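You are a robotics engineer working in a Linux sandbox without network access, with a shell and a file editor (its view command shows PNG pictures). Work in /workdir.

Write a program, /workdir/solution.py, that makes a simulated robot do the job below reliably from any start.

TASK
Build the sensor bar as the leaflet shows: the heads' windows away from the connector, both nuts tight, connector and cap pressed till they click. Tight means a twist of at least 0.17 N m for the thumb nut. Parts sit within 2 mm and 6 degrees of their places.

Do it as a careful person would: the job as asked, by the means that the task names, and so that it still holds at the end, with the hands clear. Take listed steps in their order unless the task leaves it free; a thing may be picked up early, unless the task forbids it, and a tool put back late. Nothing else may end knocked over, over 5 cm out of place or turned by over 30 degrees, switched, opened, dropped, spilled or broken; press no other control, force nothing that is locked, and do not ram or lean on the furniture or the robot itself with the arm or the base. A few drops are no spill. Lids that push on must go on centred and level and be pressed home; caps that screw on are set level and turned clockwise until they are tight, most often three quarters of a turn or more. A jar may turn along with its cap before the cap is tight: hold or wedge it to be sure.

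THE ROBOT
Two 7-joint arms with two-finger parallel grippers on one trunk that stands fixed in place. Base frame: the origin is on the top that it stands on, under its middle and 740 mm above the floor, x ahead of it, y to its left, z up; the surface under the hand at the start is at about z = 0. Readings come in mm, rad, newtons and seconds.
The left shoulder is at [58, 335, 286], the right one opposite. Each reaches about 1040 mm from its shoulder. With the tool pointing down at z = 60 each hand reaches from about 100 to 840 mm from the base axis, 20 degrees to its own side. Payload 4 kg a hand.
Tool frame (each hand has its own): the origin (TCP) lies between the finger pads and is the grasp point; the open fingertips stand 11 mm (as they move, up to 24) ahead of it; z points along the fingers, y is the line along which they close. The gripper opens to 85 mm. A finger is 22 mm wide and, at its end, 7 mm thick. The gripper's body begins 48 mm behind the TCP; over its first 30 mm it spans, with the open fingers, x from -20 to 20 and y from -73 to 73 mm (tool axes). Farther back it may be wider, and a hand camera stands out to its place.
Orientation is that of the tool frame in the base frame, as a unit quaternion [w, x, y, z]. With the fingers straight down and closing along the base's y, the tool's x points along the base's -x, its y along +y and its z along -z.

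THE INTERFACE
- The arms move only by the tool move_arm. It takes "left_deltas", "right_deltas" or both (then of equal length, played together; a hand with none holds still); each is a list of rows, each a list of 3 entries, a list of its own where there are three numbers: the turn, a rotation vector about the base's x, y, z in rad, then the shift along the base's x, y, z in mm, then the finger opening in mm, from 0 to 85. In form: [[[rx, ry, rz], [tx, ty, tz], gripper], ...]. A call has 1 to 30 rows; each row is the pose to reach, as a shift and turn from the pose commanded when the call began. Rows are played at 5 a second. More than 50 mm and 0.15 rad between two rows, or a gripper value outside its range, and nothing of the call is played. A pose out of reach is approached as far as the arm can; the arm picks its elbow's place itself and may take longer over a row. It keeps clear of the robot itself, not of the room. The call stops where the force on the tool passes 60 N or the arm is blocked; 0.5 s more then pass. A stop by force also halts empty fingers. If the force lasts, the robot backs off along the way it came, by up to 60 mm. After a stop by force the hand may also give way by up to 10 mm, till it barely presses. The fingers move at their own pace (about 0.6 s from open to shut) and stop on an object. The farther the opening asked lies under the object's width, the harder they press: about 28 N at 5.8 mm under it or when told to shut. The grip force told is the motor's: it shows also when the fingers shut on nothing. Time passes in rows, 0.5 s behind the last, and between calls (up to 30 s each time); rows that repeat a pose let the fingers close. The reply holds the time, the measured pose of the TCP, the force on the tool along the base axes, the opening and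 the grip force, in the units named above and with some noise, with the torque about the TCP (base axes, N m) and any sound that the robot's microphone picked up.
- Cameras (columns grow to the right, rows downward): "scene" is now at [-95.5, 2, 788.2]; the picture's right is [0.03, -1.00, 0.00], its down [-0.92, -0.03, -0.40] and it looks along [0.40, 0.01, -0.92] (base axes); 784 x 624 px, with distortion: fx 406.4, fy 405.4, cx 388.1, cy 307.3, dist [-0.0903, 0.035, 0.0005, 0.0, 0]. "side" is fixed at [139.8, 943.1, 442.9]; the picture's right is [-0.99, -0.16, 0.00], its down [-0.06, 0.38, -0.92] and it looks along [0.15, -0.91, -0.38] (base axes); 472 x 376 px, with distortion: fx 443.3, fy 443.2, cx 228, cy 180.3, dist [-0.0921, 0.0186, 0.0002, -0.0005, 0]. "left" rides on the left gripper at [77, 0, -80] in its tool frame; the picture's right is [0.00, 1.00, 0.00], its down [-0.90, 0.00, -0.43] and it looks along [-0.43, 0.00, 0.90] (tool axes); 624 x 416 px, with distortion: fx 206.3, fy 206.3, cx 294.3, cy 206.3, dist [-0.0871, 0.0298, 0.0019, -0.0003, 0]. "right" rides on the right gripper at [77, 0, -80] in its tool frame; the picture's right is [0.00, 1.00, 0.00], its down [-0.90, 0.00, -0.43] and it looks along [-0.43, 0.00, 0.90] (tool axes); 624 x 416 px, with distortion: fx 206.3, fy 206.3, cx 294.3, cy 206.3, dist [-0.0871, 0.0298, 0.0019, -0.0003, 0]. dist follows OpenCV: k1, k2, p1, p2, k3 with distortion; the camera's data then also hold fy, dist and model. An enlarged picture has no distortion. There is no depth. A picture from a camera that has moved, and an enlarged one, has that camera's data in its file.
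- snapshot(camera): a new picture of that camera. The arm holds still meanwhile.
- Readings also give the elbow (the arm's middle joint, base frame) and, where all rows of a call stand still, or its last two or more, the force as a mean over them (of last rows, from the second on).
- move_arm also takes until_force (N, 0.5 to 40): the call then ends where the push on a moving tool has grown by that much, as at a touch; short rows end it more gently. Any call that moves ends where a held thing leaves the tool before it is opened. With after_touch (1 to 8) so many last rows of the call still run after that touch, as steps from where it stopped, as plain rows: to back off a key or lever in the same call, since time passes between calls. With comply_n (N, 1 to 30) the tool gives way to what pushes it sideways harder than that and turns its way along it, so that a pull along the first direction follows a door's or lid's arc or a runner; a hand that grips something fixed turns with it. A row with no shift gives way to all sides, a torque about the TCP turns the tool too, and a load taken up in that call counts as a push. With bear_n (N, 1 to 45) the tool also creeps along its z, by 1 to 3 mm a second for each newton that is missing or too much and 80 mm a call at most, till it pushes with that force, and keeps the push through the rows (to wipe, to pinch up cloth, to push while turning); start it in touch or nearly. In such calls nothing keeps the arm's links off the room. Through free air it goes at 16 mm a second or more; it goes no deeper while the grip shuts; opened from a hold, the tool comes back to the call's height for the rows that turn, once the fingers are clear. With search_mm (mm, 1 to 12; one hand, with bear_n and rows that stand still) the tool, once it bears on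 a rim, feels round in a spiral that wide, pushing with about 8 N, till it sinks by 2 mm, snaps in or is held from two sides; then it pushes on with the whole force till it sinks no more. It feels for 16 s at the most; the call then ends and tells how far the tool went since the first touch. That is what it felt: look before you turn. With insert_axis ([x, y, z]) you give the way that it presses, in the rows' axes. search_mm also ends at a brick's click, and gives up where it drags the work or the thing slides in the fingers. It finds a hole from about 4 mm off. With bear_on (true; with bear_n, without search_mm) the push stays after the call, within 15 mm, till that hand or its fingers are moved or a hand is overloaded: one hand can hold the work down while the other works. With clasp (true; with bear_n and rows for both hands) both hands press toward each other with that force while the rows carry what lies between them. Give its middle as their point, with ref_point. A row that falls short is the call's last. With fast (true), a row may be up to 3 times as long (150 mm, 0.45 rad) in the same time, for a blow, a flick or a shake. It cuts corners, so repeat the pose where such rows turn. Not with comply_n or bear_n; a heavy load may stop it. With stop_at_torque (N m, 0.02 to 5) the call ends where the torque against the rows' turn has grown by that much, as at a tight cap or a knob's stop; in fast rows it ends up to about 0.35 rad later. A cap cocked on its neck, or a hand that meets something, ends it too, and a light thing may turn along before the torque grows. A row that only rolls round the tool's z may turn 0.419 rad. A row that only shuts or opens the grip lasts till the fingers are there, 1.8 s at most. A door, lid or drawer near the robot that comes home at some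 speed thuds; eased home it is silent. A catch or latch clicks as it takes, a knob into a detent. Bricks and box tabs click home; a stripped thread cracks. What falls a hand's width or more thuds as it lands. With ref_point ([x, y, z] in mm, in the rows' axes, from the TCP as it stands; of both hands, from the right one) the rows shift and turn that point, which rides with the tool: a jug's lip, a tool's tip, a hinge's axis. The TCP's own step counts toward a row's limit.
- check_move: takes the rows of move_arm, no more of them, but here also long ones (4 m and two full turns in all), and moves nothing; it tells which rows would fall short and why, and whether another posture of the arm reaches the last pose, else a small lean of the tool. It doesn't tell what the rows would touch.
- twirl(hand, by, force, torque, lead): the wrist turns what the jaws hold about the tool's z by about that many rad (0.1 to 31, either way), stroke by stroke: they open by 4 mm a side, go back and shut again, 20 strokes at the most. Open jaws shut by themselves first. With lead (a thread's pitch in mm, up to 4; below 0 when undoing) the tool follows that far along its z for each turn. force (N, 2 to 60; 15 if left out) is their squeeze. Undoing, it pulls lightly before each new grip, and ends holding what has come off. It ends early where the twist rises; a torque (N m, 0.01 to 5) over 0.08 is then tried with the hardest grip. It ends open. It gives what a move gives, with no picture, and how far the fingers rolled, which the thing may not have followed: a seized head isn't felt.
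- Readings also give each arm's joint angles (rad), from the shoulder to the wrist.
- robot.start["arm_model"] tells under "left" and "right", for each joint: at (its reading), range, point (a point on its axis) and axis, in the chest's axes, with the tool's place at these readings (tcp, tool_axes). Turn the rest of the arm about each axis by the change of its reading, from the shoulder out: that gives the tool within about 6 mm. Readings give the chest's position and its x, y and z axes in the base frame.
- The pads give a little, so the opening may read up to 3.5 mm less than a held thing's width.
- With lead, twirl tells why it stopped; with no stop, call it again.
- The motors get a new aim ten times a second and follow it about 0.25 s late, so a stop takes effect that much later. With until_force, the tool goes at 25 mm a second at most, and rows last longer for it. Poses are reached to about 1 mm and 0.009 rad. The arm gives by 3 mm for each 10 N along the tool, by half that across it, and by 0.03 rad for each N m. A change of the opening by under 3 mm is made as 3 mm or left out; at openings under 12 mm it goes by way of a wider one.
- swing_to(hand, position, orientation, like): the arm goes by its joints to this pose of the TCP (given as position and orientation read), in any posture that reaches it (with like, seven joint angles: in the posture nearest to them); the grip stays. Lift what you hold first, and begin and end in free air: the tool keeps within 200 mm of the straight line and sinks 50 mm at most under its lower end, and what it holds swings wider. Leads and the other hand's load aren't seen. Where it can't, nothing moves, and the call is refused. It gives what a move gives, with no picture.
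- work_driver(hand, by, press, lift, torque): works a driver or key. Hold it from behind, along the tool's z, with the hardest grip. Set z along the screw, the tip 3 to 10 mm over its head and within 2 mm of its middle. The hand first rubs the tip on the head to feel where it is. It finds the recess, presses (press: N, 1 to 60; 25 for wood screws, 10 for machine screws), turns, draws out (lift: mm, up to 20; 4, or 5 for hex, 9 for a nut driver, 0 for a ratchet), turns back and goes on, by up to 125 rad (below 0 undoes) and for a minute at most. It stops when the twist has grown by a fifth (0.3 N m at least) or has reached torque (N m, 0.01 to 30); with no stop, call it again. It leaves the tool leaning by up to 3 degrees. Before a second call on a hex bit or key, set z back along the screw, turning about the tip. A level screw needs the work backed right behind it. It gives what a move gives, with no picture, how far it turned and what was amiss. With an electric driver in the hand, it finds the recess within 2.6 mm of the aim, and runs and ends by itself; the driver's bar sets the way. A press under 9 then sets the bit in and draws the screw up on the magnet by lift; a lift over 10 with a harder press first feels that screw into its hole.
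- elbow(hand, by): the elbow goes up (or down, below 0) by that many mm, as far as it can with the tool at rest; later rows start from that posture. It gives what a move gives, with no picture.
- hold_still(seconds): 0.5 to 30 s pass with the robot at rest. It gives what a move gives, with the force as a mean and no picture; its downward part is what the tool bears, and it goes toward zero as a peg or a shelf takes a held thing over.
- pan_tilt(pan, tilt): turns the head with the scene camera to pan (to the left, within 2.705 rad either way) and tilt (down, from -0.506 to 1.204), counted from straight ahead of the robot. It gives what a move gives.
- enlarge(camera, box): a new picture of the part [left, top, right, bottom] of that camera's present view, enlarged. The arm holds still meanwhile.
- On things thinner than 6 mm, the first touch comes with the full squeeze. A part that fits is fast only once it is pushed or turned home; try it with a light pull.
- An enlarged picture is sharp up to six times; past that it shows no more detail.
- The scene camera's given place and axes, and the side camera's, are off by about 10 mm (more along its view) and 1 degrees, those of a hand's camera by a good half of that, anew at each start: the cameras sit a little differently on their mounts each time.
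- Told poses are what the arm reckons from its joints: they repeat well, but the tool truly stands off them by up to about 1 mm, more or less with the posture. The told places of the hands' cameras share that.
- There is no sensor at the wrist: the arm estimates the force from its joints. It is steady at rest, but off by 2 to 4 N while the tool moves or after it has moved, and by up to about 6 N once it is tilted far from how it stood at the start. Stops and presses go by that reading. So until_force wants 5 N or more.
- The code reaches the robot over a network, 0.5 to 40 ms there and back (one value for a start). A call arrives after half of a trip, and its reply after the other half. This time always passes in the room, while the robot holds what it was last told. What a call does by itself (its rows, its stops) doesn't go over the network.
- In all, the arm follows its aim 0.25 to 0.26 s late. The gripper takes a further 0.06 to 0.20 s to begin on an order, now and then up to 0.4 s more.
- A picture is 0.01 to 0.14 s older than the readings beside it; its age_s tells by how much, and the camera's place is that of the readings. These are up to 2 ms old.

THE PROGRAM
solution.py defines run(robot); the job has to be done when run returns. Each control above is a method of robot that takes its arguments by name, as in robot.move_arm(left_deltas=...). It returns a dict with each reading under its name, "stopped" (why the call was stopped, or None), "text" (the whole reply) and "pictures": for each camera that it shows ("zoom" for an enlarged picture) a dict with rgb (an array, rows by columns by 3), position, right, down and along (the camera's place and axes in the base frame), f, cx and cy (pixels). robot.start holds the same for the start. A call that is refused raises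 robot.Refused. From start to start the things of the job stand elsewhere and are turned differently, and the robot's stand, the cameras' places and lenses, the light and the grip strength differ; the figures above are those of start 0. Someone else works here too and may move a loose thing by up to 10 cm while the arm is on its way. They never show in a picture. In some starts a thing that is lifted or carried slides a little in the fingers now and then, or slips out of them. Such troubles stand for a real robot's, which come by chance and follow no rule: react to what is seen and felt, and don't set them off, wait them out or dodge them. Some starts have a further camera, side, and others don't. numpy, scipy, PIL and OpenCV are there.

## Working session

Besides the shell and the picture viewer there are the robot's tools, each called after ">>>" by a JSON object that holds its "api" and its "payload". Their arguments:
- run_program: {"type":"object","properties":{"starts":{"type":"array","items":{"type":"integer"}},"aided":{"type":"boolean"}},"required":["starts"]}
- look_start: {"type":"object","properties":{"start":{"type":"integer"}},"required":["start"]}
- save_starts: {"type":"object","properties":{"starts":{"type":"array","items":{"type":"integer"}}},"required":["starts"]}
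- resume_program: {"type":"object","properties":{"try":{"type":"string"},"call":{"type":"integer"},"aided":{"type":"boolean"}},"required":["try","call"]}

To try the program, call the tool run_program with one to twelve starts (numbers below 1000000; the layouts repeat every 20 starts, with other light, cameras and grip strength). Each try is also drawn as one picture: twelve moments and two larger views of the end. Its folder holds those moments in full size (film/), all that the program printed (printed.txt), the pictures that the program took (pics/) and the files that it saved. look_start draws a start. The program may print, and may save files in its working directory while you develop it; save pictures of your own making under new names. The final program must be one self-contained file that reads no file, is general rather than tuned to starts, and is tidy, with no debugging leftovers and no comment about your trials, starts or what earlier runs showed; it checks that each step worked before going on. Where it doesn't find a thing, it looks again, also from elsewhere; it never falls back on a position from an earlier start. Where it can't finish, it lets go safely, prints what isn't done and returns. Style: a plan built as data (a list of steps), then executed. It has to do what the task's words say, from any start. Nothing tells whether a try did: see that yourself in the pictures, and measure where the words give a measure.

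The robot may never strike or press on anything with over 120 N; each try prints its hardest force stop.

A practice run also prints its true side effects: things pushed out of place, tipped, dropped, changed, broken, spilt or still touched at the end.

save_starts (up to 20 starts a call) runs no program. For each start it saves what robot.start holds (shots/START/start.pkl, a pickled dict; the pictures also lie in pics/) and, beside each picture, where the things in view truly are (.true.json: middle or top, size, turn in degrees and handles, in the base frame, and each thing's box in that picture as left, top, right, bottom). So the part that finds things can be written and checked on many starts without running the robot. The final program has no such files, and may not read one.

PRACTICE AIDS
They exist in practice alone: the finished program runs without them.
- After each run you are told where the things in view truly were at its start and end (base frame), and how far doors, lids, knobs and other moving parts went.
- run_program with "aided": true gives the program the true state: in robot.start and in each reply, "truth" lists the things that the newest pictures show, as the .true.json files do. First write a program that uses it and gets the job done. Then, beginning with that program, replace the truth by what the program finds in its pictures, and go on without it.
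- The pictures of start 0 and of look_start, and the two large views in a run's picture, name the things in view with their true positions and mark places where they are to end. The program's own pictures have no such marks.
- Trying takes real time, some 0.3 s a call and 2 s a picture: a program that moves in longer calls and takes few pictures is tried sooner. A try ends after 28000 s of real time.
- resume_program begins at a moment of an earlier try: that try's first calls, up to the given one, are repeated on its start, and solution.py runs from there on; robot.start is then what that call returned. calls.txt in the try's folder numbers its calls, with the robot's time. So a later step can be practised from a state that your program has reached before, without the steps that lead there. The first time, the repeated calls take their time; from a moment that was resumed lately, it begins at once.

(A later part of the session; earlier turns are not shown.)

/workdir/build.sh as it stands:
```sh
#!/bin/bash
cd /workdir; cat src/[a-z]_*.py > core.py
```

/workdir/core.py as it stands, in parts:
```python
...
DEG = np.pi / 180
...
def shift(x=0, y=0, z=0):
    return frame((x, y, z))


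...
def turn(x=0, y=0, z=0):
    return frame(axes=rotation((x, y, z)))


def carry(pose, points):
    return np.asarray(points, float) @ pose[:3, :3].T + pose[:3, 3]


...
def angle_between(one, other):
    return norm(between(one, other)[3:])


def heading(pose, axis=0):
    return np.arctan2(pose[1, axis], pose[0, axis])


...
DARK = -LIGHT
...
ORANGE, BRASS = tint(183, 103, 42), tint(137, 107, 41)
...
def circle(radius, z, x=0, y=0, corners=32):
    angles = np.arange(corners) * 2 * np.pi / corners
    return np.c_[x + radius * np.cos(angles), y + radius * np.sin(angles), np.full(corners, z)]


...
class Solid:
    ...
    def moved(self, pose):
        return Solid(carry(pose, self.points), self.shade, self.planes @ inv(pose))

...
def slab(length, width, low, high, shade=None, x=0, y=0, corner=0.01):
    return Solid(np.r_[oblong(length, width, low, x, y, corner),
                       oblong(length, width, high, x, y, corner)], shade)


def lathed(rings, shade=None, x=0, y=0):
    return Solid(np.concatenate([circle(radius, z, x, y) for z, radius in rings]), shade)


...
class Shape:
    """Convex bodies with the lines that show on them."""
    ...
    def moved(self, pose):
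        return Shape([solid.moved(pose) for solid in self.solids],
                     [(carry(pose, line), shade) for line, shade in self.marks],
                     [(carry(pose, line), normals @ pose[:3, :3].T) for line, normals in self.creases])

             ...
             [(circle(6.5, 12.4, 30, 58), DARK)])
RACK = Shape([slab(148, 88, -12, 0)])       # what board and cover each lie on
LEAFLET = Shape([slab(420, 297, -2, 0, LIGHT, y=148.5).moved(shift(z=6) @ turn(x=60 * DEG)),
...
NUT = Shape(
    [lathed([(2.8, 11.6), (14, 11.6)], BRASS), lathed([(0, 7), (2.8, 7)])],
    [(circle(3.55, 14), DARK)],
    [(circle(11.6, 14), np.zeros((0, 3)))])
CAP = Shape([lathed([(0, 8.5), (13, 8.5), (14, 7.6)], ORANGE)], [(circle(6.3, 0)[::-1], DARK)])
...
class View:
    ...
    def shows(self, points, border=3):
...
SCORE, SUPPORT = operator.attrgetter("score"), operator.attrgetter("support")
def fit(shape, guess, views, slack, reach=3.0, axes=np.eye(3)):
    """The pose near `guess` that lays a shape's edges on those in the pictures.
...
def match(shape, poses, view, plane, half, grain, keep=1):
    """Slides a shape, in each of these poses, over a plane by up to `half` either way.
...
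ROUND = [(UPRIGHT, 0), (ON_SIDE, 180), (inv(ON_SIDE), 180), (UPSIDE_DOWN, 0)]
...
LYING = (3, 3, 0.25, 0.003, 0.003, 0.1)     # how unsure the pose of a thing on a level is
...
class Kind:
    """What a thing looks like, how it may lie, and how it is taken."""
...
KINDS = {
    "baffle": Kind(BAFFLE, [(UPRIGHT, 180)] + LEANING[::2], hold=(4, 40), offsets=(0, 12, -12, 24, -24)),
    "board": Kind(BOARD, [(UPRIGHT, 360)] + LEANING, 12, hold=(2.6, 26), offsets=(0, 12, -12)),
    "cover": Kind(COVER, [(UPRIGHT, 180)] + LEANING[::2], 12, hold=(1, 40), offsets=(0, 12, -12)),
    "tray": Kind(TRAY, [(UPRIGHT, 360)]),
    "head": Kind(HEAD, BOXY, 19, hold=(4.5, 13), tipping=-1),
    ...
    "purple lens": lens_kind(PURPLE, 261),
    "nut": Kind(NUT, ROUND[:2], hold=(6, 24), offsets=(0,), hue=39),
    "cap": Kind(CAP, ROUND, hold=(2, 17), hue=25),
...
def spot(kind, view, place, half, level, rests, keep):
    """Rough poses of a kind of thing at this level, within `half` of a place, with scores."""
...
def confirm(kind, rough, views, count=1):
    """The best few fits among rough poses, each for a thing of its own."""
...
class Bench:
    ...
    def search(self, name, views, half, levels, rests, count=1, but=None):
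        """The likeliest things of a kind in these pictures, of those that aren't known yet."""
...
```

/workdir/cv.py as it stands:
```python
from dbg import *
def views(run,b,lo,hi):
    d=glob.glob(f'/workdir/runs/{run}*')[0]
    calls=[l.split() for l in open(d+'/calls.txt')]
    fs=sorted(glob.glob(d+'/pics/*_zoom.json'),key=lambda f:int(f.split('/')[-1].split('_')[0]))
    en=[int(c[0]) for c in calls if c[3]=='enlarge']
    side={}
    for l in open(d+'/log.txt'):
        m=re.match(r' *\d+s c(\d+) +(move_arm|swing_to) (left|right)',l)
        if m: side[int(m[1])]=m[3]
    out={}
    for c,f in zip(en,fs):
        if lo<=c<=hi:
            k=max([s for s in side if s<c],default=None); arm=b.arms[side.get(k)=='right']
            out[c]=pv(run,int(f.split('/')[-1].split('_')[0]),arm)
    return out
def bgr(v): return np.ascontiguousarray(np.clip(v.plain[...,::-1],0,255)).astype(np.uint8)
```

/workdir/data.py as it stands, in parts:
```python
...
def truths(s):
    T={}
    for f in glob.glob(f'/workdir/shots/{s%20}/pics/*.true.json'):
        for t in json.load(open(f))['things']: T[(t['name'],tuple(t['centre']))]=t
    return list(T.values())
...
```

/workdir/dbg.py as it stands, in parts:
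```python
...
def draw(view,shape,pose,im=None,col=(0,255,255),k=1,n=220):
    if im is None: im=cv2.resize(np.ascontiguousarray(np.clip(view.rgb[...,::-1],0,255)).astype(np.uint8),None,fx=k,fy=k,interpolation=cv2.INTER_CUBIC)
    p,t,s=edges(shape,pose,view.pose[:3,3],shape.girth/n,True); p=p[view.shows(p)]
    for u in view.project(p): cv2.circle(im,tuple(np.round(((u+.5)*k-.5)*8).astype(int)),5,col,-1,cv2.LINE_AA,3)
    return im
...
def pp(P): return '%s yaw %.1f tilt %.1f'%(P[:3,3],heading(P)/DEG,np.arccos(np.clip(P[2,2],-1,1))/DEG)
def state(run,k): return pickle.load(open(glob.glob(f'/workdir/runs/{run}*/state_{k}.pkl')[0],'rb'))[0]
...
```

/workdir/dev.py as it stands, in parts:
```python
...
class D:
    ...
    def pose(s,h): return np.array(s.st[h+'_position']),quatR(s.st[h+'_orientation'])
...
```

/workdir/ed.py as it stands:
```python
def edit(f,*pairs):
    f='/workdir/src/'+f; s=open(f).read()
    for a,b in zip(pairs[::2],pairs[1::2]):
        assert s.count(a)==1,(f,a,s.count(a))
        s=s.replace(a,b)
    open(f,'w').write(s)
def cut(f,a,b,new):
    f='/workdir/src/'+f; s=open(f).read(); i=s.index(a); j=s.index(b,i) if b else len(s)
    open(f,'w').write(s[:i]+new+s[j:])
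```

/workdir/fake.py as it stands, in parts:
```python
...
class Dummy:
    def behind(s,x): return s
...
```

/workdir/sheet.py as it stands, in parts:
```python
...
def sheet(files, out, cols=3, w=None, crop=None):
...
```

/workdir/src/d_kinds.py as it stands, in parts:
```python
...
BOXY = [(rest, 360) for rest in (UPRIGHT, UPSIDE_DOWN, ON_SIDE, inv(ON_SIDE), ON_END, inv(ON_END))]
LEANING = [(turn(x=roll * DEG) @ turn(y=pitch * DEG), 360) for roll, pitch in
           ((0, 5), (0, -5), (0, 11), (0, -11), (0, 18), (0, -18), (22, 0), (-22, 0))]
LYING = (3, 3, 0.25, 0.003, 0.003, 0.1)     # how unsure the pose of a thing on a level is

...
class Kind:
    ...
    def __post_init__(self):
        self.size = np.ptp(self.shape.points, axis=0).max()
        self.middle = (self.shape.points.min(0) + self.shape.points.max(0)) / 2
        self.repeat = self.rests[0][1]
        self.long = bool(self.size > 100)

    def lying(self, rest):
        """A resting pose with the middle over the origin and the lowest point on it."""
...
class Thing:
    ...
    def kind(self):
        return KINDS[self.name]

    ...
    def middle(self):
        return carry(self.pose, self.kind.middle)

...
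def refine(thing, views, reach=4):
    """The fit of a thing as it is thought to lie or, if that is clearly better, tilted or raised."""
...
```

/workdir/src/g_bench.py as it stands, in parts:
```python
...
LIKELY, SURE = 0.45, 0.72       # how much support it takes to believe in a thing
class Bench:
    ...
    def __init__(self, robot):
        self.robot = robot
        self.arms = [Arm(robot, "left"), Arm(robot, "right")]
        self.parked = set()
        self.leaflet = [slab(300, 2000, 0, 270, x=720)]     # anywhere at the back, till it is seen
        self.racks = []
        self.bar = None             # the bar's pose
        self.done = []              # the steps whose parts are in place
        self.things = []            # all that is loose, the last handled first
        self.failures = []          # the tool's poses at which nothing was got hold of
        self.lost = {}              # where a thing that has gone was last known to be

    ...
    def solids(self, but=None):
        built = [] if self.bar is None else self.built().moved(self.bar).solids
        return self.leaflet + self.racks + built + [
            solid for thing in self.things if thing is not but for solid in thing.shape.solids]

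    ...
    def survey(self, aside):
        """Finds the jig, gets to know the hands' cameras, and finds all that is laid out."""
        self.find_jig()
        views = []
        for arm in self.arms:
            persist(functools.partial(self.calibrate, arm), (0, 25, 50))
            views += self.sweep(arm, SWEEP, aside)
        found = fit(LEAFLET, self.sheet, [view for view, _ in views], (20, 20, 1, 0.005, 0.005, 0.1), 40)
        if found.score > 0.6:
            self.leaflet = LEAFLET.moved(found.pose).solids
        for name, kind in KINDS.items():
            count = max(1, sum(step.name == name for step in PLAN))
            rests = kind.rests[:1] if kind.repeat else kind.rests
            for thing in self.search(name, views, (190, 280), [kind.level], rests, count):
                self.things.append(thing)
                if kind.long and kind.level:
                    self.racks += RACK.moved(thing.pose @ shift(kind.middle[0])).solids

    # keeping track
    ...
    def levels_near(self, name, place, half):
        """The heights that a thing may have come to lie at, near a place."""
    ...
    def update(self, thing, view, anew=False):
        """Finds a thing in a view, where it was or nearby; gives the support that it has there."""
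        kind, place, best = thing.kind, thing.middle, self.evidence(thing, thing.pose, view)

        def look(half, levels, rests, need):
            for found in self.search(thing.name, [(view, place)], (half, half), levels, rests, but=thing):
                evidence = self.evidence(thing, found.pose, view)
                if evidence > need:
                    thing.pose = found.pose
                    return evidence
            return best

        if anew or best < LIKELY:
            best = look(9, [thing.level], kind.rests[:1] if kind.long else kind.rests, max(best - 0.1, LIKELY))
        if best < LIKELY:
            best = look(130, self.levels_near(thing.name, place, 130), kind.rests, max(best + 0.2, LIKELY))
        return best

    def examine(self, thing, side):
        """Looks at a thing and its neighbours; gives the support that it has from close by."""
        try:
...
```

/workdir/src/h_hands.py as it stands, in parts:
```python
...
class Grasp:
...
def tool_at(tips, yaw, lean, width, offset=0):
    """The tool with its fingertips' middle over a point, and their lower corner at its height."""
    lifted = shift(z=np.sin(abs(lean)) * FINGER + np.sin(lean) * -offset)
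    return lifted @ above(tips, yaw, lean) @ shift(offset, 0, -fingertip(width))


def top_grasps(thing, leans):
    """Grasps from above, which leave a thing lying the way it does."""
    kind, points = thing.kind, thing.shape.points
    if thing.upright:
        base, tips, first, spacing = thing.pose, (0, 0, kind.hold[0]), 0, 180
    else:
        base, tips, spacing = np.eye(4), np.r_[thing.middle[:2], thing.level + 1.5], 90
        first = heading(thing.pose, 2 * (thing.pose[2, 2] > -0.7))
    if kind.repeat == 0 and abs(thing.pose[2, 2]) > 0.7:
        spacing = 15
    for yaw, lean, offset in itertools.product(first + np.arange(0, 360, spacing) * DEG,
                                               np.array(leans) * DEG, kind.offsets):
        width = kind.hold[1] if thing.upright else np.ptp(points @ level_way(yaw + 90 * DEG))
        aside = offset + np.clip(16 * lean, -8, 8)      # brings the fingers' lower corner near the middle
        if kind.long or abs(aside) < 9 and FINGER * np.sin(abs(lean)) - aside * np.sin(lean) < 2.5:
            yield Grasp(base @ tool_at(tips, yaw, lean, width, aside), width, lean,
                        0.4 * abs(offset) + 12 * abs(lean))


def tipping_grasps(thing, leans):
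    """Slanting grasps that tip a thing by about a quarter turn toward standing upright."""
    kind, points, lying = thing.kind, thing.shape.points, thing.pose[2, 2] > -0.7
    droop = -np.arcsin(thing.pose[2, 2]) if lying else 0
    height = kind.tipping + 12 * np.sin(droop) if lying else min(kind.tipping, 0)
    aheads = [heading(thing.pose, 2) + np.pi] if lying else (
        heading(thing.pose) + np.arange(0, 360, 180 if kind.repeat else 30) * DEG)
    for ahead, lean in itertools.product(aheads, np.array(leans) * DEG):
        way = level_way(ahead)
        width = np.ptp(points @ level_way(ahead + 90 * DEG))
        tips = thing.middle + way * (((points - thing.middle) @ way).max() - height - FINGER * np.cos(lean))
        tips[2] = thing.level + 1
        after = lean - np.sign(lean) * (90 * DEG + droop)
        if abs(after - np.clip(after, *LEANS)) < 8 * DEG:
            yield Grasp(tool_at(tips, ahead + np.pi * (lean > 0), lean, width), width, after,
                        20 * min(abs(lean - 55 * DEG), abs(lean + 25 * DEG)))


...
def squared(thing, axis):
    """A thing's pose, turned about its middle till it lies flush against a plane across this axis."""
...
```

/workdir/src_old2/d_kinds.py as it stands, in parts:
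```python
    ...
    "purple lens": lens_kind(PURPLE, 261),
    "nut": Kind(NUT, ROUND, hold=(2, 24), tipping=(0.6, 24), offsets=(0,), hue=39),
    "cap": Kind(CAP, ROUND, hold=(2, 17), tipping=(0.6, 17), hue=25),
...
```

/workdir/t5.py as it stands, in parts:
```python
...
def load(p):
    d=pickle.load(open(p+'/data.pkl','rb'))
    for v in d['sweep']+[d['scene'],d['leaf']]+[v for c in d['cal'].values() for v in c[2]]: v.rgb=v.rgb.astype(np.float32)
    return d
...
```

View /workdir/v/s.png

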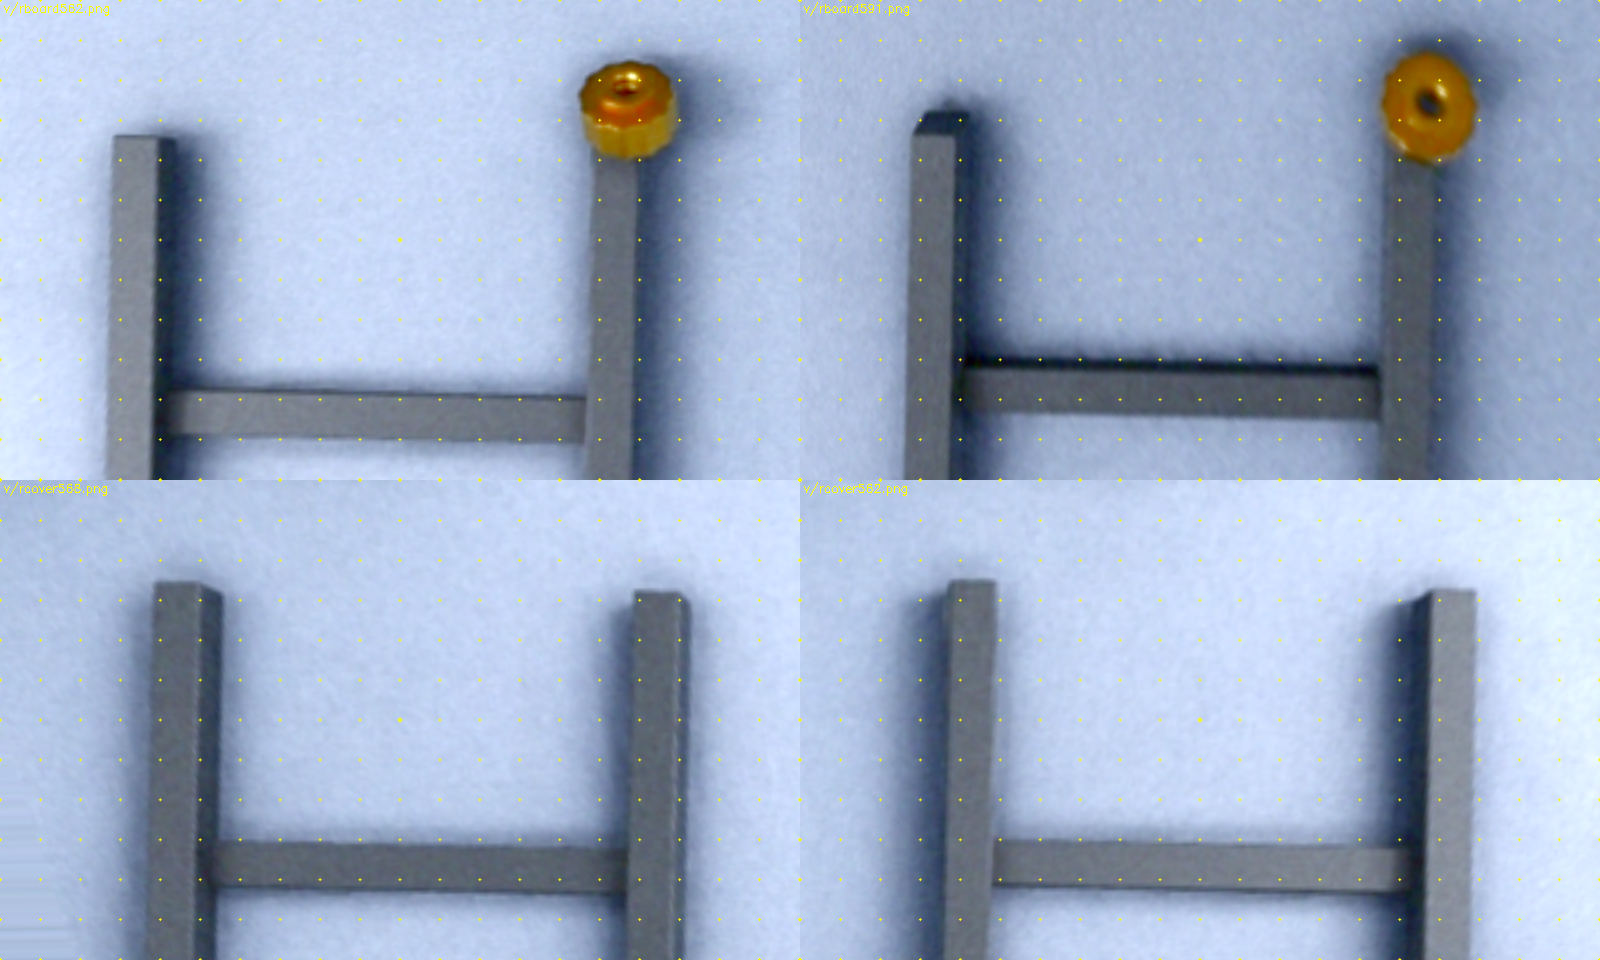

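```bash
cd /workdir && ls shots | tr '\n' ' '; ls shots/0 shots/0/pics 2>/dev/null | head -20; python3 - <<'E'
import json,glob
f=sorted(glob.glob('/workdir/shots/*/pics/*scene.true.json'))[0]
d=json.load(open(f))
for t in (d if isinstance(d,list) else d.get('things',d)): print(str(t)[:230])
E
cat tsurvey.py; cat fakeall.sh; cat data.py
```

```text
0 1 10 11 12 13 14 15 16 17 18 19 2 3 4 5 6 7 8 9 shots/0:
pics
start.pkl

shots/0/pics:
000_left.json
000_left.png
000_left.true.json
000_right.json
000_right.png
000_right.true.json
000_scene.json
000_scene.png
000_scene.true.json
000_side.json
000_side.png
000_side.true.json
{'name': 'circuit board', 'centre': [286.0, 346.0, 17.0], 'size': [214.0, 40.0, 10.0], 'yaw': -65.0, 'tilt': 0, 'foot_top_z': [12.0, 22.0], 'box': [179, 249, 279, 300]}
{'name': 'light baffle', 'centre': [516.0, 384.0, 12.0], 'size': [184.0, 40.0, 24.0], 'yaw': -63.0, 'tilt': 0, 'foot_top_z': [0.0, 24.0], 'box': [189, 165, 271, 211]}
{'name': 'cover plate', 'centre': [212.0, 317.0, 16.0], 'size': [184.0, 40.0, 8.0], 'yaw': -65.0, 'tilt': 0, 'foot_top_z': [12.0, 20.0], 'box': [191, 281, 282, 331]}
{'name': 'sensor head', 'centre': [195.0, -126.0, 24.0], 'size': [21.0, 13.0, 10.0], 'yaw': -103.0, 'tilt': 0, 'foot_top_z': [19.0, 29.0], 'box': [447, 311, 459, 320]}
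{'name': 'red lens', 'centre': [459.0, -377.0, 8.0], 'size': [16.0, 16.0, 16.0], 'yaw': -130.0, 'tilt': 0, 'foot_top_z': [0.0, 16.0], 'box': [550, 209, 559, 219]}
{'name': 'sensor head', 'centre': [184.0, -174.0, 24.0], 'size': [21.0, 13.0, 10.0], 'yaw': -103.0, 'tilt': 0, 'foot_top_z': [19.0, 29.0], 'box': [471, 317, 483, 326]}
{'name': 'green lens', 'centre': [176.0, -27.0, 8.0], 'size': [16.0, 16.0, 16.0], 'yaw': 98.0, 'tilt': 0, 'foot_top_z': [0.0, 16.0], 'box': [399, 322, 407, 332]}
{'name': 'sensor head', 'centre': [172.0, -223.0, 24.0], 'size': [21.0, 13.0, 10.0], 'yaw': -103.0, 'tilt': 0, 'foot_top_z': [19.0, 29.0], 'box': [496, 323, 508, 332]}
{'name': 'yellow lens', 'centre': [466.0, -155.0, 8.0], 'size': [16.0, 16.0, 16.0], 'yaw': 59.0, 'tilt': 0, 'foot_top_z': [0.0, 16.0], 'box': [455, 204, 463, 213]}
{'name': 'sensor head', 'centre': [161.0, -272.0, 24.0], 'size': [21.0, 13.0, 10.0], 'yaw': -103.0, 'tilt': 0, 'foot_top_z': [19.0, 29.0], 'box': [521, 329, 533, 338]}
{'name': 'purple lens', 'centre': [437.0, -4.0, 8.0], 'size': [16.0, 16.0, 16.0], 'yaw': -10.0, 'tilt': 0, 'foot_top_z': [0.0, 16.0], 'box': [390, 213, 398, 223]}
{'name': 'thumb nut', 'centre': [209.0, 19.0, 7.0], 'size': [24.0, 24.0, 14.0], 'yaw': -9.0, 'tilt': 0, 'foot_top_z': [0.0, 14.0], 'box': [375, 305, 386, 317]}
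{'name': 'thumb nut', 'centre': [423.0, -73.0, 7.0], 'size': [24.0, 24.0, 14.0], 'yaw': 135.0, 'tilt': 0, 'foot_top_z': [0.0, 14.0], 'box': [418, 217, 430, 229]}
{'name': 'round connector', 'centre': [110.0, -402.0, 10.0], 'size': [19.0, 19.0, 28.0], 'yaw': 4.0, 'tilt': 90, 'foot_top_z': [0.0, 19.0]}
{'name': 'connector cap', 'centre': [367.0, -49.0, 7.0], 'size': [17.0, 17.0, 14.0], 'yaw': 179.0, 'tilt': 0, 'foot_top_z': [0.0, 14.0], 'box': [410, 241, 418, 248]}
{'name': 'leaflet', 'centre': [611.0, -48.0, 133.0], 'size': [420.0, 193.0, 265.0], 'yaw': -94.0, 'tilt': 0, 'foot_top_z': [0.0, 265.0], 'box': [313, 40, 531, 199]}
from data import *
import core
cv2.setNumThreads(1)
_c=core.confirm; LAST=[]
def c2(kind,rough,views,count=1):
    r=_c(kind,rough,views,count+1); LAST[:]=r; return r[:count]
core.confirm=c2
for s in map(int,sys.argv[1:]):
    t0=time.time(); d=balanced(s); b=Bench.__new__(Bench); b.bar=d['cal']['left'][1]; b.leaflet=LEAFLET.moved(d['leaflet']).solids; b.racks=[]; b.done=[]; b.things=[]; b.failures=[]
    views=[(v,np.array(v.cell)) for v in d['sweep']]; out=[]
    for name,kind in KINDS.items():
        count=max(1,sum(step.name==name for step in PLAN)); rests=kind.rests[:1] if kind.repeat else kind.rests
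        th=b.search(name,views,(190,280),[kind.level],rests,count); T=true_of(s,name)
        for t in th:
            b.things.append(t)
            if kind.long and kind.level: b.racks+=RACK.moved(t.pose@shift(kind.middle[0])).solids
        e=[min([norm(t.middle[:2]-c[:2]) for t in th]+[999]) for c in T]
        ups=''.join('U' if t.upright else 's' if t.pose[2,2]>-.7 else 'd' for t in th)
        out.append('%s %s%s %.2f/%.2f'%(name[:3],'' if ups.strip('U')=='' else ups,'' if max(e+[0])<5 else '!!%d'%max(e),min([f.support for f in LAST[:count]]+[9]),LAST[count].support if len(LAST)>count else 0))
    print(s,'%ds'%(time.time()-t0),' | '.join(out),flush=True)
export OMP_NUM_THREADS=1 OPENBLAS_NUM_THREADS=1; timeout 560 python3 fake.py 0 1 2 3 4 5 6 7 8 9 > /tmp/a 2>&1 & timeout 560 python3 fake.py 10 11 12 13 14 15 16 17 18 19 > /tmp/b 2>&1; wait; cat /tmp/a /tmp/b | sed -E 's/ [a-z ]{4}:[lr]0//g'
from t5 import *
RUNS={s:glob.glob(f'/workdir/runs/01[01]_start{s+40}')[0] for s in range(20)}
def truths(s):
    T={}
    for f in glob.glob(f'/workdir/shots/{s%20}/pics/*.true.json'):
        for t in json.load(open(f))['things']: T[(t['name'],tuple(t['centre']))]=t
    return list(T.values())
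def bgr(v): return np.ascontiguousarray(np.clip(v.rgb[...,::-1],0,255)).astype(np.uint8)
def balanced(s):
    d=load(RUNS[s])
    for side in ('left','right'):
        g=MAT/np.median([np.median(v.rgb.reshape(-1,3),0) for v in d['cal'][side][2]],0)
        for v in d['sweep']:
            if v.side==side: v.plain=np.float32(v.rgb*g); gr=v.plain.mean(2,keepdims=True); v.rgb=gr+(v.plain-gr)*170/(gr+20)
    vs=[v for v in d['sweep'] if v.cell[0]>300]
    l=d['leaflet']; f=fit(LEAFLET,shift(*l[:2,3])@turn(z=heading(l)),vs,(20,20,1,.005,.005,.1),reach=40); d['leaflet']=f.pose; d['lscore']=f.score
    for v in d['sweep']: v.blinds+=LEAFLET.moved(f.pose).solids
    return d
NAMES={'board':'circuit board','cover':'cover plate','baffle':'light baffle','head':'sensor head','connector':'round connector','nut':'thumb nut','cap':'connector cap'}
def true_of(s,k):
    T=truths(s)
    if k=='tray':
        hs=[t for t in T if t['name']=='sensor head']; c=np.mean([t['centre'] for t in hs],0); return [carry(shift(*c)@turn(z=hs[0]['yaw']*DEG),(0,60,-14))]
    return [np.array(t['centre'],float) for t in T if t['name']==NAMES.get(k,k)]
```

```bash
cd /workdir && export OMP_NUM_THREADS=1 && cat > t38.py <<'E'
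from cv import *
b=state('035_start337','t553'); b0=state('035_start337',0)
V=views('035_start337',b,556,640)
B,C=[[t for t in b0.things if t.name==n][0] for n in('board','cover')]
P=shift(*((B.middle+C.middle)/2*(1,1,0)))@turn(z=heading(B.pose))
def H(L=142,w=12,s=60,h=12,cw=12,ch=3): return Shape([slab(w,L,0,h,DARK,x=x) for x in(-s,s)]+[slab(2*s,cw,0,ch,DARK)])
vs=[v for v in V.values() if v.shows(H().moved(P).points).mean()>.6][:8]; print(len(vs))
f=fit(H(),P,vs,(8,8,.01,0,0,.05),10); print(f.score,pp(inv(P)@f.pose)); P=f.pose
for k,vals in dict(L=(138,140,142,144,150),w=(11,12,13),s=(59,60,61),h=(11,12,13),cw=(10,11,12,13),ch=(2,3,4,6,8)).items():
    print(k,[(x,round(fit(H(**{k:x}),P,vs,(2,2,.01,0,0,.02),3).score,2)) for x in vals])
sheet([draw(v,H(),P,n=500) for v in vs[:4]],'v/s.png',2,700)
from data import *
for s in range(20):
    B,C=[[t for t in truths(s) if t['name']==n][0] for n in('circuit board','cover plate')]
    print(s,carry(inv(shift(*B['centre'])@turn(z=B['yaw']*DEG)),C['centre']),(C['yaw']-B['yaw'])%360,end='; ')
E
python3 t38.py
```

```text
8
0.625382177340254 [-5.05 -4.67  0.  ] yaw -1.2 tilt 0.0
L [(138, np.float64(0.66)), (140, np.float64(0.66)), (142, np.float64(0.63)), (144, np.float64(0.61)), (150, np.float64(0.6))]
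w [(11, np.float64(0.6)), (12, np.float64(0.63)), (13, np.float64(0.59))]
s [(59, np.float64(0.42)), (60, np.float64(0.63)), (61, np.float64(0.47))]
h [(11, np.float64(0.64)), (12, np.float64(0.63)), (13, np.float64(0.61))]
cw [(10, np.float64(0.52)), (11, np.float64(0.55)), (12, np.float64(0.63)), (13, np.float64(0.63))]
ch [(2, np.float64(0.57)), (3, np.float64(0.63)), (4, np.float64(0.63)), (6, np.float64(0.6)), (8, np.float64(0.57))]
0 [ -4.99 -79.32  -1.  ] 0.0; 1 [ -3.82 -80.14  -1.  ] 0.0; 2 [ -5.65 -80.8   -1.  ] 0.0; 3 [ -4.73 -79.48  -1.  ] 0.0; 4 [ -5.51 -79.89  -1.  ] 0.0; 5 [ -4.13 -80.12  -1.  ] 0.0; 6 [ -4.38 -79.98  -1.  ] 0.0; 7 [ -5.48 -79.66  -1.  ] 0.0; 8 [ -5.7  -80.82  -1.  ] 0.0; 9 [ -4.79 -80.01  -1.  ] 0.0; 10 [ -5.08 -80.46  -1.  ] 0.0; 11 [ -5.46 -79.57  -1.  ] 0.0; 12 [ -4.99 -80.45  -1.  ] 0.0; 13 [ -4.87 -79.5   -1.  ] 0.0; 14 [ -3.47 -79.44  -1.  ] 0.0; 15 [ -5.3  -80.87  -1.  ] 0.0; 16 [ -5.97 -79.66  -1.  ] 0.0; 17 [ -4.24 -79.2   -1.  ] 0.0; 18 [ -5.66 -79.65  -1.  ] 0.0; 19 [ -6.08 -79.67  -1.  ] 0.0; 
```

View /workdir/v/s.png

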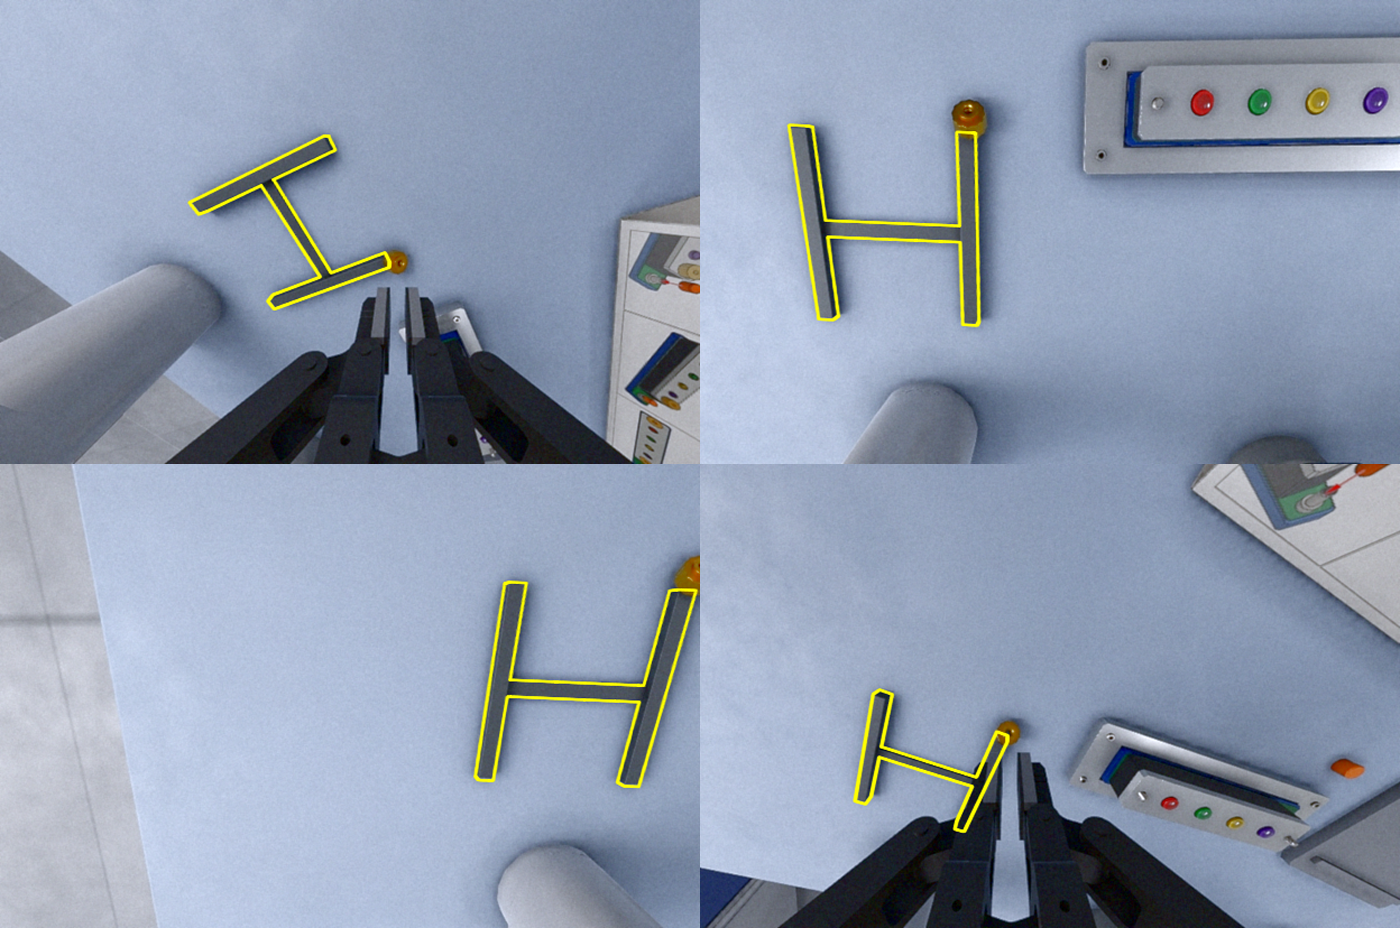

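```bash
cd /workdir && cat > t39.py <<'E'
import re,glob,collections,numpy as np
S=collections.defaultdict(list)
for f in sorted(glob.glob('runs/03[35]*/log.txt')):
    L=[l for l in open(f) if not re.match(r' *\d+s c\d+       ',l)]
    for i,l in enumerate(L):
        m=re.search(r'update (\w+( lens)?) ([\d.]+)',l)
        if m and i+1<len(L) and ' refine ' in L[i+1]:
            sc=float(re.search(r'score ([\d.]+)',L[i+1])[1]); S[m[1]].append((sc,float(m[3]),f[5:17]))
for k,v in S.items():
    a=np.array([x[:2] for x in v]); print(k,len(v),'score',np.percentile(a[:,0],[0,10,25,50,90]).round(2),'sup',np.percentile(a[:,1],[0,10,25,50,90]).round(2),[x for x in sorted(v) if '337' not in x[2]][:3])
E
python3 t39.py
```

```text
board 18 score [0.65 0.67 0.74 0.79 0.83] sup [0.86 0.91 1.   1.08 1.24] [(0.65, 0.86, '035_start339'), (0.67, 0.9, '033_start303'), (0.67, 0.91, '035_start333')]
head 77 score [0.66 0.8  0.83 0.88 0.93] sup [1.2  1.53 1.63 1.74 2.01] [(0.66, 1.2, '033_start309'), (0.71, 1.36, '033_start311'), (0.73, 1.38, '033_start316')]
connector 68 score [0.01 0.08 0.34 0.48 0.68] sup [0.   0.   0.33 0.64 1.07] [(0.01, 0.0, '033_start314'), (0.04, 0.0, '035_start335'), (0.05, 0.0, '035_start335')]
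baffle 45 score [0.2  0.32 0.41 0.61 0.85] sup [0.   0.14 0.43 0.64 0.87] [(0.2, 0.0, '035_start338'), (0.23, 0.0, '035_start338'), (0.23, 0.0, '035_start338')]
red lens 19 score [0.   0.81 0.9  0.94 0.95] sup [0.   0.96 1.04 1.09 1.1 ] [(0.0, 0.0, '033_start302'), (0.8, 0.97, '033_start302'), (0.81, 0.94, '033_start309')]
green lens 19 score [0.53 0.69 0.89 0.89 0.91] sup [0.61 0.79 1.02 1.03 1.05] [(0.53, 0.61, '035_start335'), (0.6, 0.7, '035_start335'), (0.71, 0.81, '035_start328')]
yellow lens 22 score [0.92 0.94 0.94 0.95 0.96] sup [1.06 1.08 1.09 1.09 1.11] [(0.92, 1.06, '035_start328'), (0.93, 1.08, '035_start335'), (0.94, 1.08, '035_start328')]
purple lens 18 score [0.84 0.88 0.89 0.9  0.92] sup [0.96 1.01 1.03 1.04 1.07] [(0.84, 0.96, '033_start303'), (0.87, 1.0, '035_start335'), (0.88, 1.01, '035_start328')]
cover 23 score [0.67 0.67 0.88 0.92 0.99] sup [0.7  0.71 0.72 0.75 0.98] [(0.67, 0.7, '033_start302'), (0.67, 0.71, '033_start309'), (0.67, 0.71, '035_start335')]
nut 60 score [0.26 0.39 0.44 0.82 0.9 ] sup [0.   0.52 0.64 1.56 1.74] [(0.26, 0.0, '033_start309'), (0.8, 1.5, '035_start324'), (0.8, 1.52, '033_start316')]
cap 16 score [0.86 0.92 0.95 0.96 0.98] sup [0.98 1.07 1.1  1.12 1.13] [(0.86, 0.98, '035_start328'), (0.91, 1.05, '033_start305'), (0.94, 1.09, '033_start302')]
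```

```bash
cd /workdir && rm -rf src_old5 && cp -r src src_old5 && cat > e1.py <<'E'
from ed import *
edit('b_shapes.py','RACK = Shape([slab(148, 88, -12, 0)])       # what board and cover each lie on',
 'RACK = Shape([slab(12, 140, 0, 12, DARK, x) for x in (-60, 60)] + [slab(120, 12, 0, 3.5, DARK)])',
 '''    [lathed([(2.8, 11.6), (14, 11.6)], BRASS), lathed([(0, 7), (2.8, 7)])],
    [(circle(3.55, 14), DARK)],
    [(circle(11.6, 14), np.zeros((0, 3)))])''',
 '''    [lathed([(2.8, 11.6), (14, 11.6)], BRASS), lathed([(0, 7), (2.8, 7)], BRASS)],
    [(circle(3.55, 14), DARK), (circle(3.55, 0)[::-1], DARK)],
    [(circle(radius, z), np.zeros((0, 3))) for z, radius in ((0, 7), (2.8, 11.6), (14, 11.6))])''')
edit('d_kinds.py','Kind(NUT, ROUND[:2],','Kind(NUT, ROUND,')
E
python3 e1.py; ./build.sh; export OMP_NUM_THREADS=1; cat > t40.py <<'E'
from cv import *
import core
def closes(run,name):
    d=glob.glob(f'runs/{run}*')[0]
    L=[l for l in open(d+'/log.txt') if not re.match(r' *\d+s c\d+       ',l)]
    for i,l in enumerate(L):
        m=re.search(r'c(\d+) update (\w+(?: lens)?) ([\d.]+) \[(.*)\] yaw (\S+) tilt (\S+)',l)
        if m and m[2]==name and i+1<len(L) and ' refine ' in L[i+1]:
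            yield int(m[1]),np.array(m[4].split(),float),float(m[5]),float(m[6]),float(m[3])
if __name__=='__main__':
  k=KINDS['nut']
  for d in sorted(glob.glob('runs/03[35]_*')):
    run=d[5:]; b=state(run,0)
    for c,p,yaw,tilt,sup in list(closes(run,'nut'))[:3]:
        V=views(run,b,c-1,c); out=[]
        for v in V.values():
            for rest in (ROUND[0],ROUND[3]):
                r=spot(k,v,p,(9,9),0,[rest],2); f=confirm(k,r,[v])
                out.append('%.2f/%.2f'%(f[0].support,fit(NUT,f[0].pose,[v],LYING,4).score) if f else '-')
        print(run,c,p,tilt,sup,out)
E
python3 t40.py
```

```text
033_start302 523 [ 398.56 -380.92    0.  ] 0.0 1.69 ['1.63/0.65', '1.57/0.63', '2.17/0.87', '1.65/0.52']
033_start302 561 [229.88  78.35   0.  ] 0.0 1.52 ['1.71/0.77', '1.70/0.80', '2.08/0.79', '1.63/0.51']
033_start303 659 [209.1   76.27   0.  ] 0.0 1.73 ['1.72/0.81', '1.66/0.78', '2.19/0.88', '1.62/0.53']
033_start303 692 [ 479.56 -286.03    0.  ] 0.0 1.71 ['1.71/0.78', '1.68/0.78', '2.17/0.88', '1.65/0.54']
033_start305 530 [ 458.72 -200.63    0.  ] 0.0 1.67 ['1.71/0.80', '1.63/0.78', '2.15/0.85', '1.69/0.56']
033_start305 566 [ 444.74 -145.54    0.  ] 0.0 1.77 ['1.74/0.85', '1.70/0.82', '2.22/0.90', '1.65/0.54']
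033_start306 502 [155.93 -72.27   0.  ] 0.0 1.69 ['1.72/0.80', '1.66/0.79', '2.16/0.86', '1.63/0.53']
033_start306 536 [238.69 -78.67   0.  ] 0.0 1.76 ['1.70/0.76', '1.66/0.79', '2.20/0.88', '1.68/0.55']
033_start309 550 [440.29  94.68   0.  ] 0.0 1.55 ['1.58/0.60', '1.56/0.61', '2.11/0.82', '1.67/0.55']
033_start309 586 [431.64  32.04   0.  ] 0.0 1.72 ['1.56/0.60', '1.53/0.59', '2.15/0.84', '1.70/0.58']
033_start309 641 [306.82  82.75  64.6 ] 90.0 0.0 ['-', '-', '-', '-']
033_start311 523 [221.19 141.09   0.  ] 0.0 1.64 ['1.78/0.90', '1.67/0.83', '2.14/0.85', '1.64/0.53']
033_start311 556 [259.03 274.78   0.  ] 0.0 1.58 ['1.61/0.72', '1.50/0.65', '2.03/0.78', '1.52/0.51']
033_start314 648 [402.93 -98.31   0.  ] 0.0 1.65 ['1.74/0.81', '1.68/0.80', '2.12/0.82', '1.65/0.55']
033_start314 682 [194.51 -22.52   0.  ] 0.0 1.67 ['1.70/0.81', '1.67/0.81', '2.14/0.83', '1.65/0.53']
033_start316 551 [ 457.1 -538.2    0. ] 0.0 1.52 ['1.73/0.83', '1.64/0.76', '2.05/0.79', '1.57/0.45']
033_start316 586 [ 261.83 -157.98    0.  ] 0.0 1.59 ['1.63/0.75', '1.55/0.69', '2.00/0.77', '1.43/0.45']
035_start324 529 [367.94 207.3    0.  ] 0.0 1.5 ['1.70/0.86', '1.46/0.62', '2.07/0.80', '1.65/0.55']
035_start324 575 [191.35 257.91   0.  ] 0.0 1.77 ['1.66/0.86', '1.62/0.76', '2.21/0.90', '1.65/0.55']
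035_start328 629 [165.91 -47.43   0.  ] 0.0 1.75 ['2.22/0.89', '1.77/0.62']
035_start328 674 [ 435.78 -474.51    0.  ] 0.0 1.64 ['2.10/0.82', '1.62/0.51']
035_start330 540 [206.49 -41.55   0.  ] 0.0 1.58 ['1.80/0.90', '1.68/0.79', '2.14/0.81', '1.64/0.49']
035_start330 582 [ 201.97 -117.42    0.  ] 0.0 1.71 ['1.75/0.91', '1.65/0.83', '2.16/0.85', '1.61/0.52']
035_start333 588 [419.64  32.6    0.  ] 0.0 1.69 []
035_start333 627 [ 447.09 -188.65    0.  ] 0.0 1.72 []
035_start335 804 [ 371.25 -329.27    0.  ] 0.0 1.64 ['1.59/0.61', '1.58/0.63', '2.13/0.84', '1.64/0.53']
035_start335 851 [251.85  24.11   0.  ] 0.0 1.73 ['1.58/0.60', '1.62/0.72', '2.18/0.87', '1.68/0.56']
035_start337 532 [394.84 135.63   0.  ] 0.0 1.82 ['1.53/0.58', '1.55/0.62', '2.22/0.90', '1.70/0.57']
035_start337 542 [431.44 206.82   0.  ] 0.0 1.67 ['1.62/0.65', '1.54/0.66', '2.11/0.82', '1.57/0.49']
035_start337 560 [314.38 276.75  12.  ] 0.0 0.65 ['1.28/0.54', '1.31/0.59', '1.11/0.38', '1.13/0.39']
035_start338 787 [ 279.55 -484.38    0.  ] 0.0 1.52 ['1.55/0.61', '1.44/0.60', '2.05/0.79', '1.62/0.54']
035_start338 832 [239.74 -90.04   0.  ] 0.0 1.84 ['1.58/0.63', '1.57/0.64', '2.23/0.92', '1.68/0.57']
035_start339 538 [ 265.19 -426.15    0.  ] 0.0 1.74 ['1.76/0.87', '1.66/0.82', '2.20/0.88', '1.74/0.60']
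035_start339 559 [ 480.08 -444.65    0.  ] 0.0 1.73 ['1.74/0.81', '1.67/0.76', '2.18/0.86', '1.72/0.56']
035_start339 603 [ 460.93 -146.36    0.  ] 0.0 1.64 ['1.79/0.89', '1.70/0.83', '2.15/0.85', '1.75/0.58']
```

```bash
cd /workdir && cat > e2.py <<'E'
from ed import *
edit('d_kinds.py',
'''LEANING = [(turn(x=roll * DEG) @ turn(y=pitch * DEG), 360) for roll, pitch in
           ((0, 5), (0, -5), (0, 11), (0, -11), (0, 18), (0, -18), (22, 0), (-22, 0))]
''','''# Ways to lean on something, for long, round and boxy things.
LEANING = [(turn(x=roll * DEG) @ turn(y=pitch * DEG), 360) for roll, pitch in
           ((0, 5), (0, -5), (0, 11), (0, -11), (0, 18), (0, -18), (22, 0), (-22, 0))]
ROUND_LEANING = [(turn(x=tilt * DEG), 360) for tilt in (22, 45, 68, 112, 135, 158)]
BOXY_LEANING = [(turn(x=30 * DEG) @ turn(z=yaw * DEG) @ rest, 360)
                for rest, _ in BOXY for yaw in (0, 90, 180, 270)]
''',
'''        self.long = bool(self.size > 100)
''','''        self.long = bool(self.size > 100)
        self.all_rests = self.rests + ([] if self.long else BOXY_LEANING if self.repeat else ROUND_LEANING)
''')
edit('g_bench.py',
'''            for thing in self.search(name, views, (190, 280), [kind.level], rests, count):
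                self.things.append(thing)
                if kind.long and kind.level:
                    self.racks += RACK.moved(thing.pose @ shift(kind.middle[0])).solids
''','''            self.things += self.search(name, views, (190, 280), [kind.level], rests, count)
        self.find_rack([view.behind(self.solids()) for view, _ in views])

    def find_rack(self, views):
        """Finds the rack under the long parts that lie on it."""
        guesses = [shift(*thing.middle[:2]) @ turn(z=heading(thing.pose)) @ shift(y=side * 40)
                   for thing in self.things if thing.kind.long and thing.kind.level for side in (-1, 1)]
        fits = [fit(RACK, guess, views, (9, 9, 0, 0, 0, 0.03), 12) for guess in guesses]
        self.rack = RACK.moved(max(fits, key=SUPPORT).pose).solids if fits else []
''','self.racks = []','self.rack = []','self.leaflet + self.racks +','self.leaflet + self.rack +',
'''            best = look(130, self.levels_near(thing.name, place, 130), kind.rests, max(best + 0.2, LIKELY))
''','''            best = look(130, self.levels_near(thing.name, place, 130), kind.rests, max(best + 0.2, LIKELY))
        if anew and not kind.long and refine(thing, [view.behind(self.solids(thing))]).score < 0.7:
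            place = thing.middle
            best = look(16, self.levels_near(thing.name, place, 20), kind.all_rests, max(1.1 * best, LIKELY))
''')
edit('h_hands.py',
'''            yield Grasp(base @ tool_at(tips, yaw, lean, width, aside), width, lean,
                        0.4 * abs(offset) + 12 * abs(lean))
''','''            tool = base @ tool_at(tips, yaw, lean, width, aside)
            load = replace(thing, pose=inv(tool) @ thing.pose)
            skew = 0 if thing.upright else angle_between(squared(load, 1), load.pose)
            yield Grasp(tool, width, lean, 0.4 * abs(offset) + 12 * abs(lean) + 20 * skew)
''',
'''    height = kind.tipping + 12''','''    if abs(droop) > 20 * DEG or -0.96 < thing.pose[2, 2] < -0.7:
        return
    height = kind.tipping + 12''')
E
python3 e2.py; ./build.sh; sed -i 's/b.racks/b.rack/g' tsurvey.py fake.py; grep -n "RACK" *.py | grep -v "^core\|^e[0-9]\|^t[0-9]"; cat ed.py
```

```text
fake.py:54:                if kind.long and kind.level: b.rack+=RACK.moved(b.things[-1].pose@shift(kind.middle[0])).solids
tsurvey.py:16:            if kind.long and kind.level: b.rack+=RACK.moved(t.pose@shift(kind.middle[0])).solids
def edit(f,*pairs):
    f='/workdir/src/'+f; s=open(f).read()
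    for a,b in zip(pairs[::2],pairs[1::2]):
        assert s.count(a)==1,(f,a,s.count(a))
        s=s.replace(a,b)
    open(f,'w').write(s)
def cut(f,a,b,new):
    f='/workdir/src/'+f; s=open(f).read(); i=s.index(a); j=s.index(b,i) if b else len(s)
    open(f,'w').write(s[:i]+new+s[j:])
```

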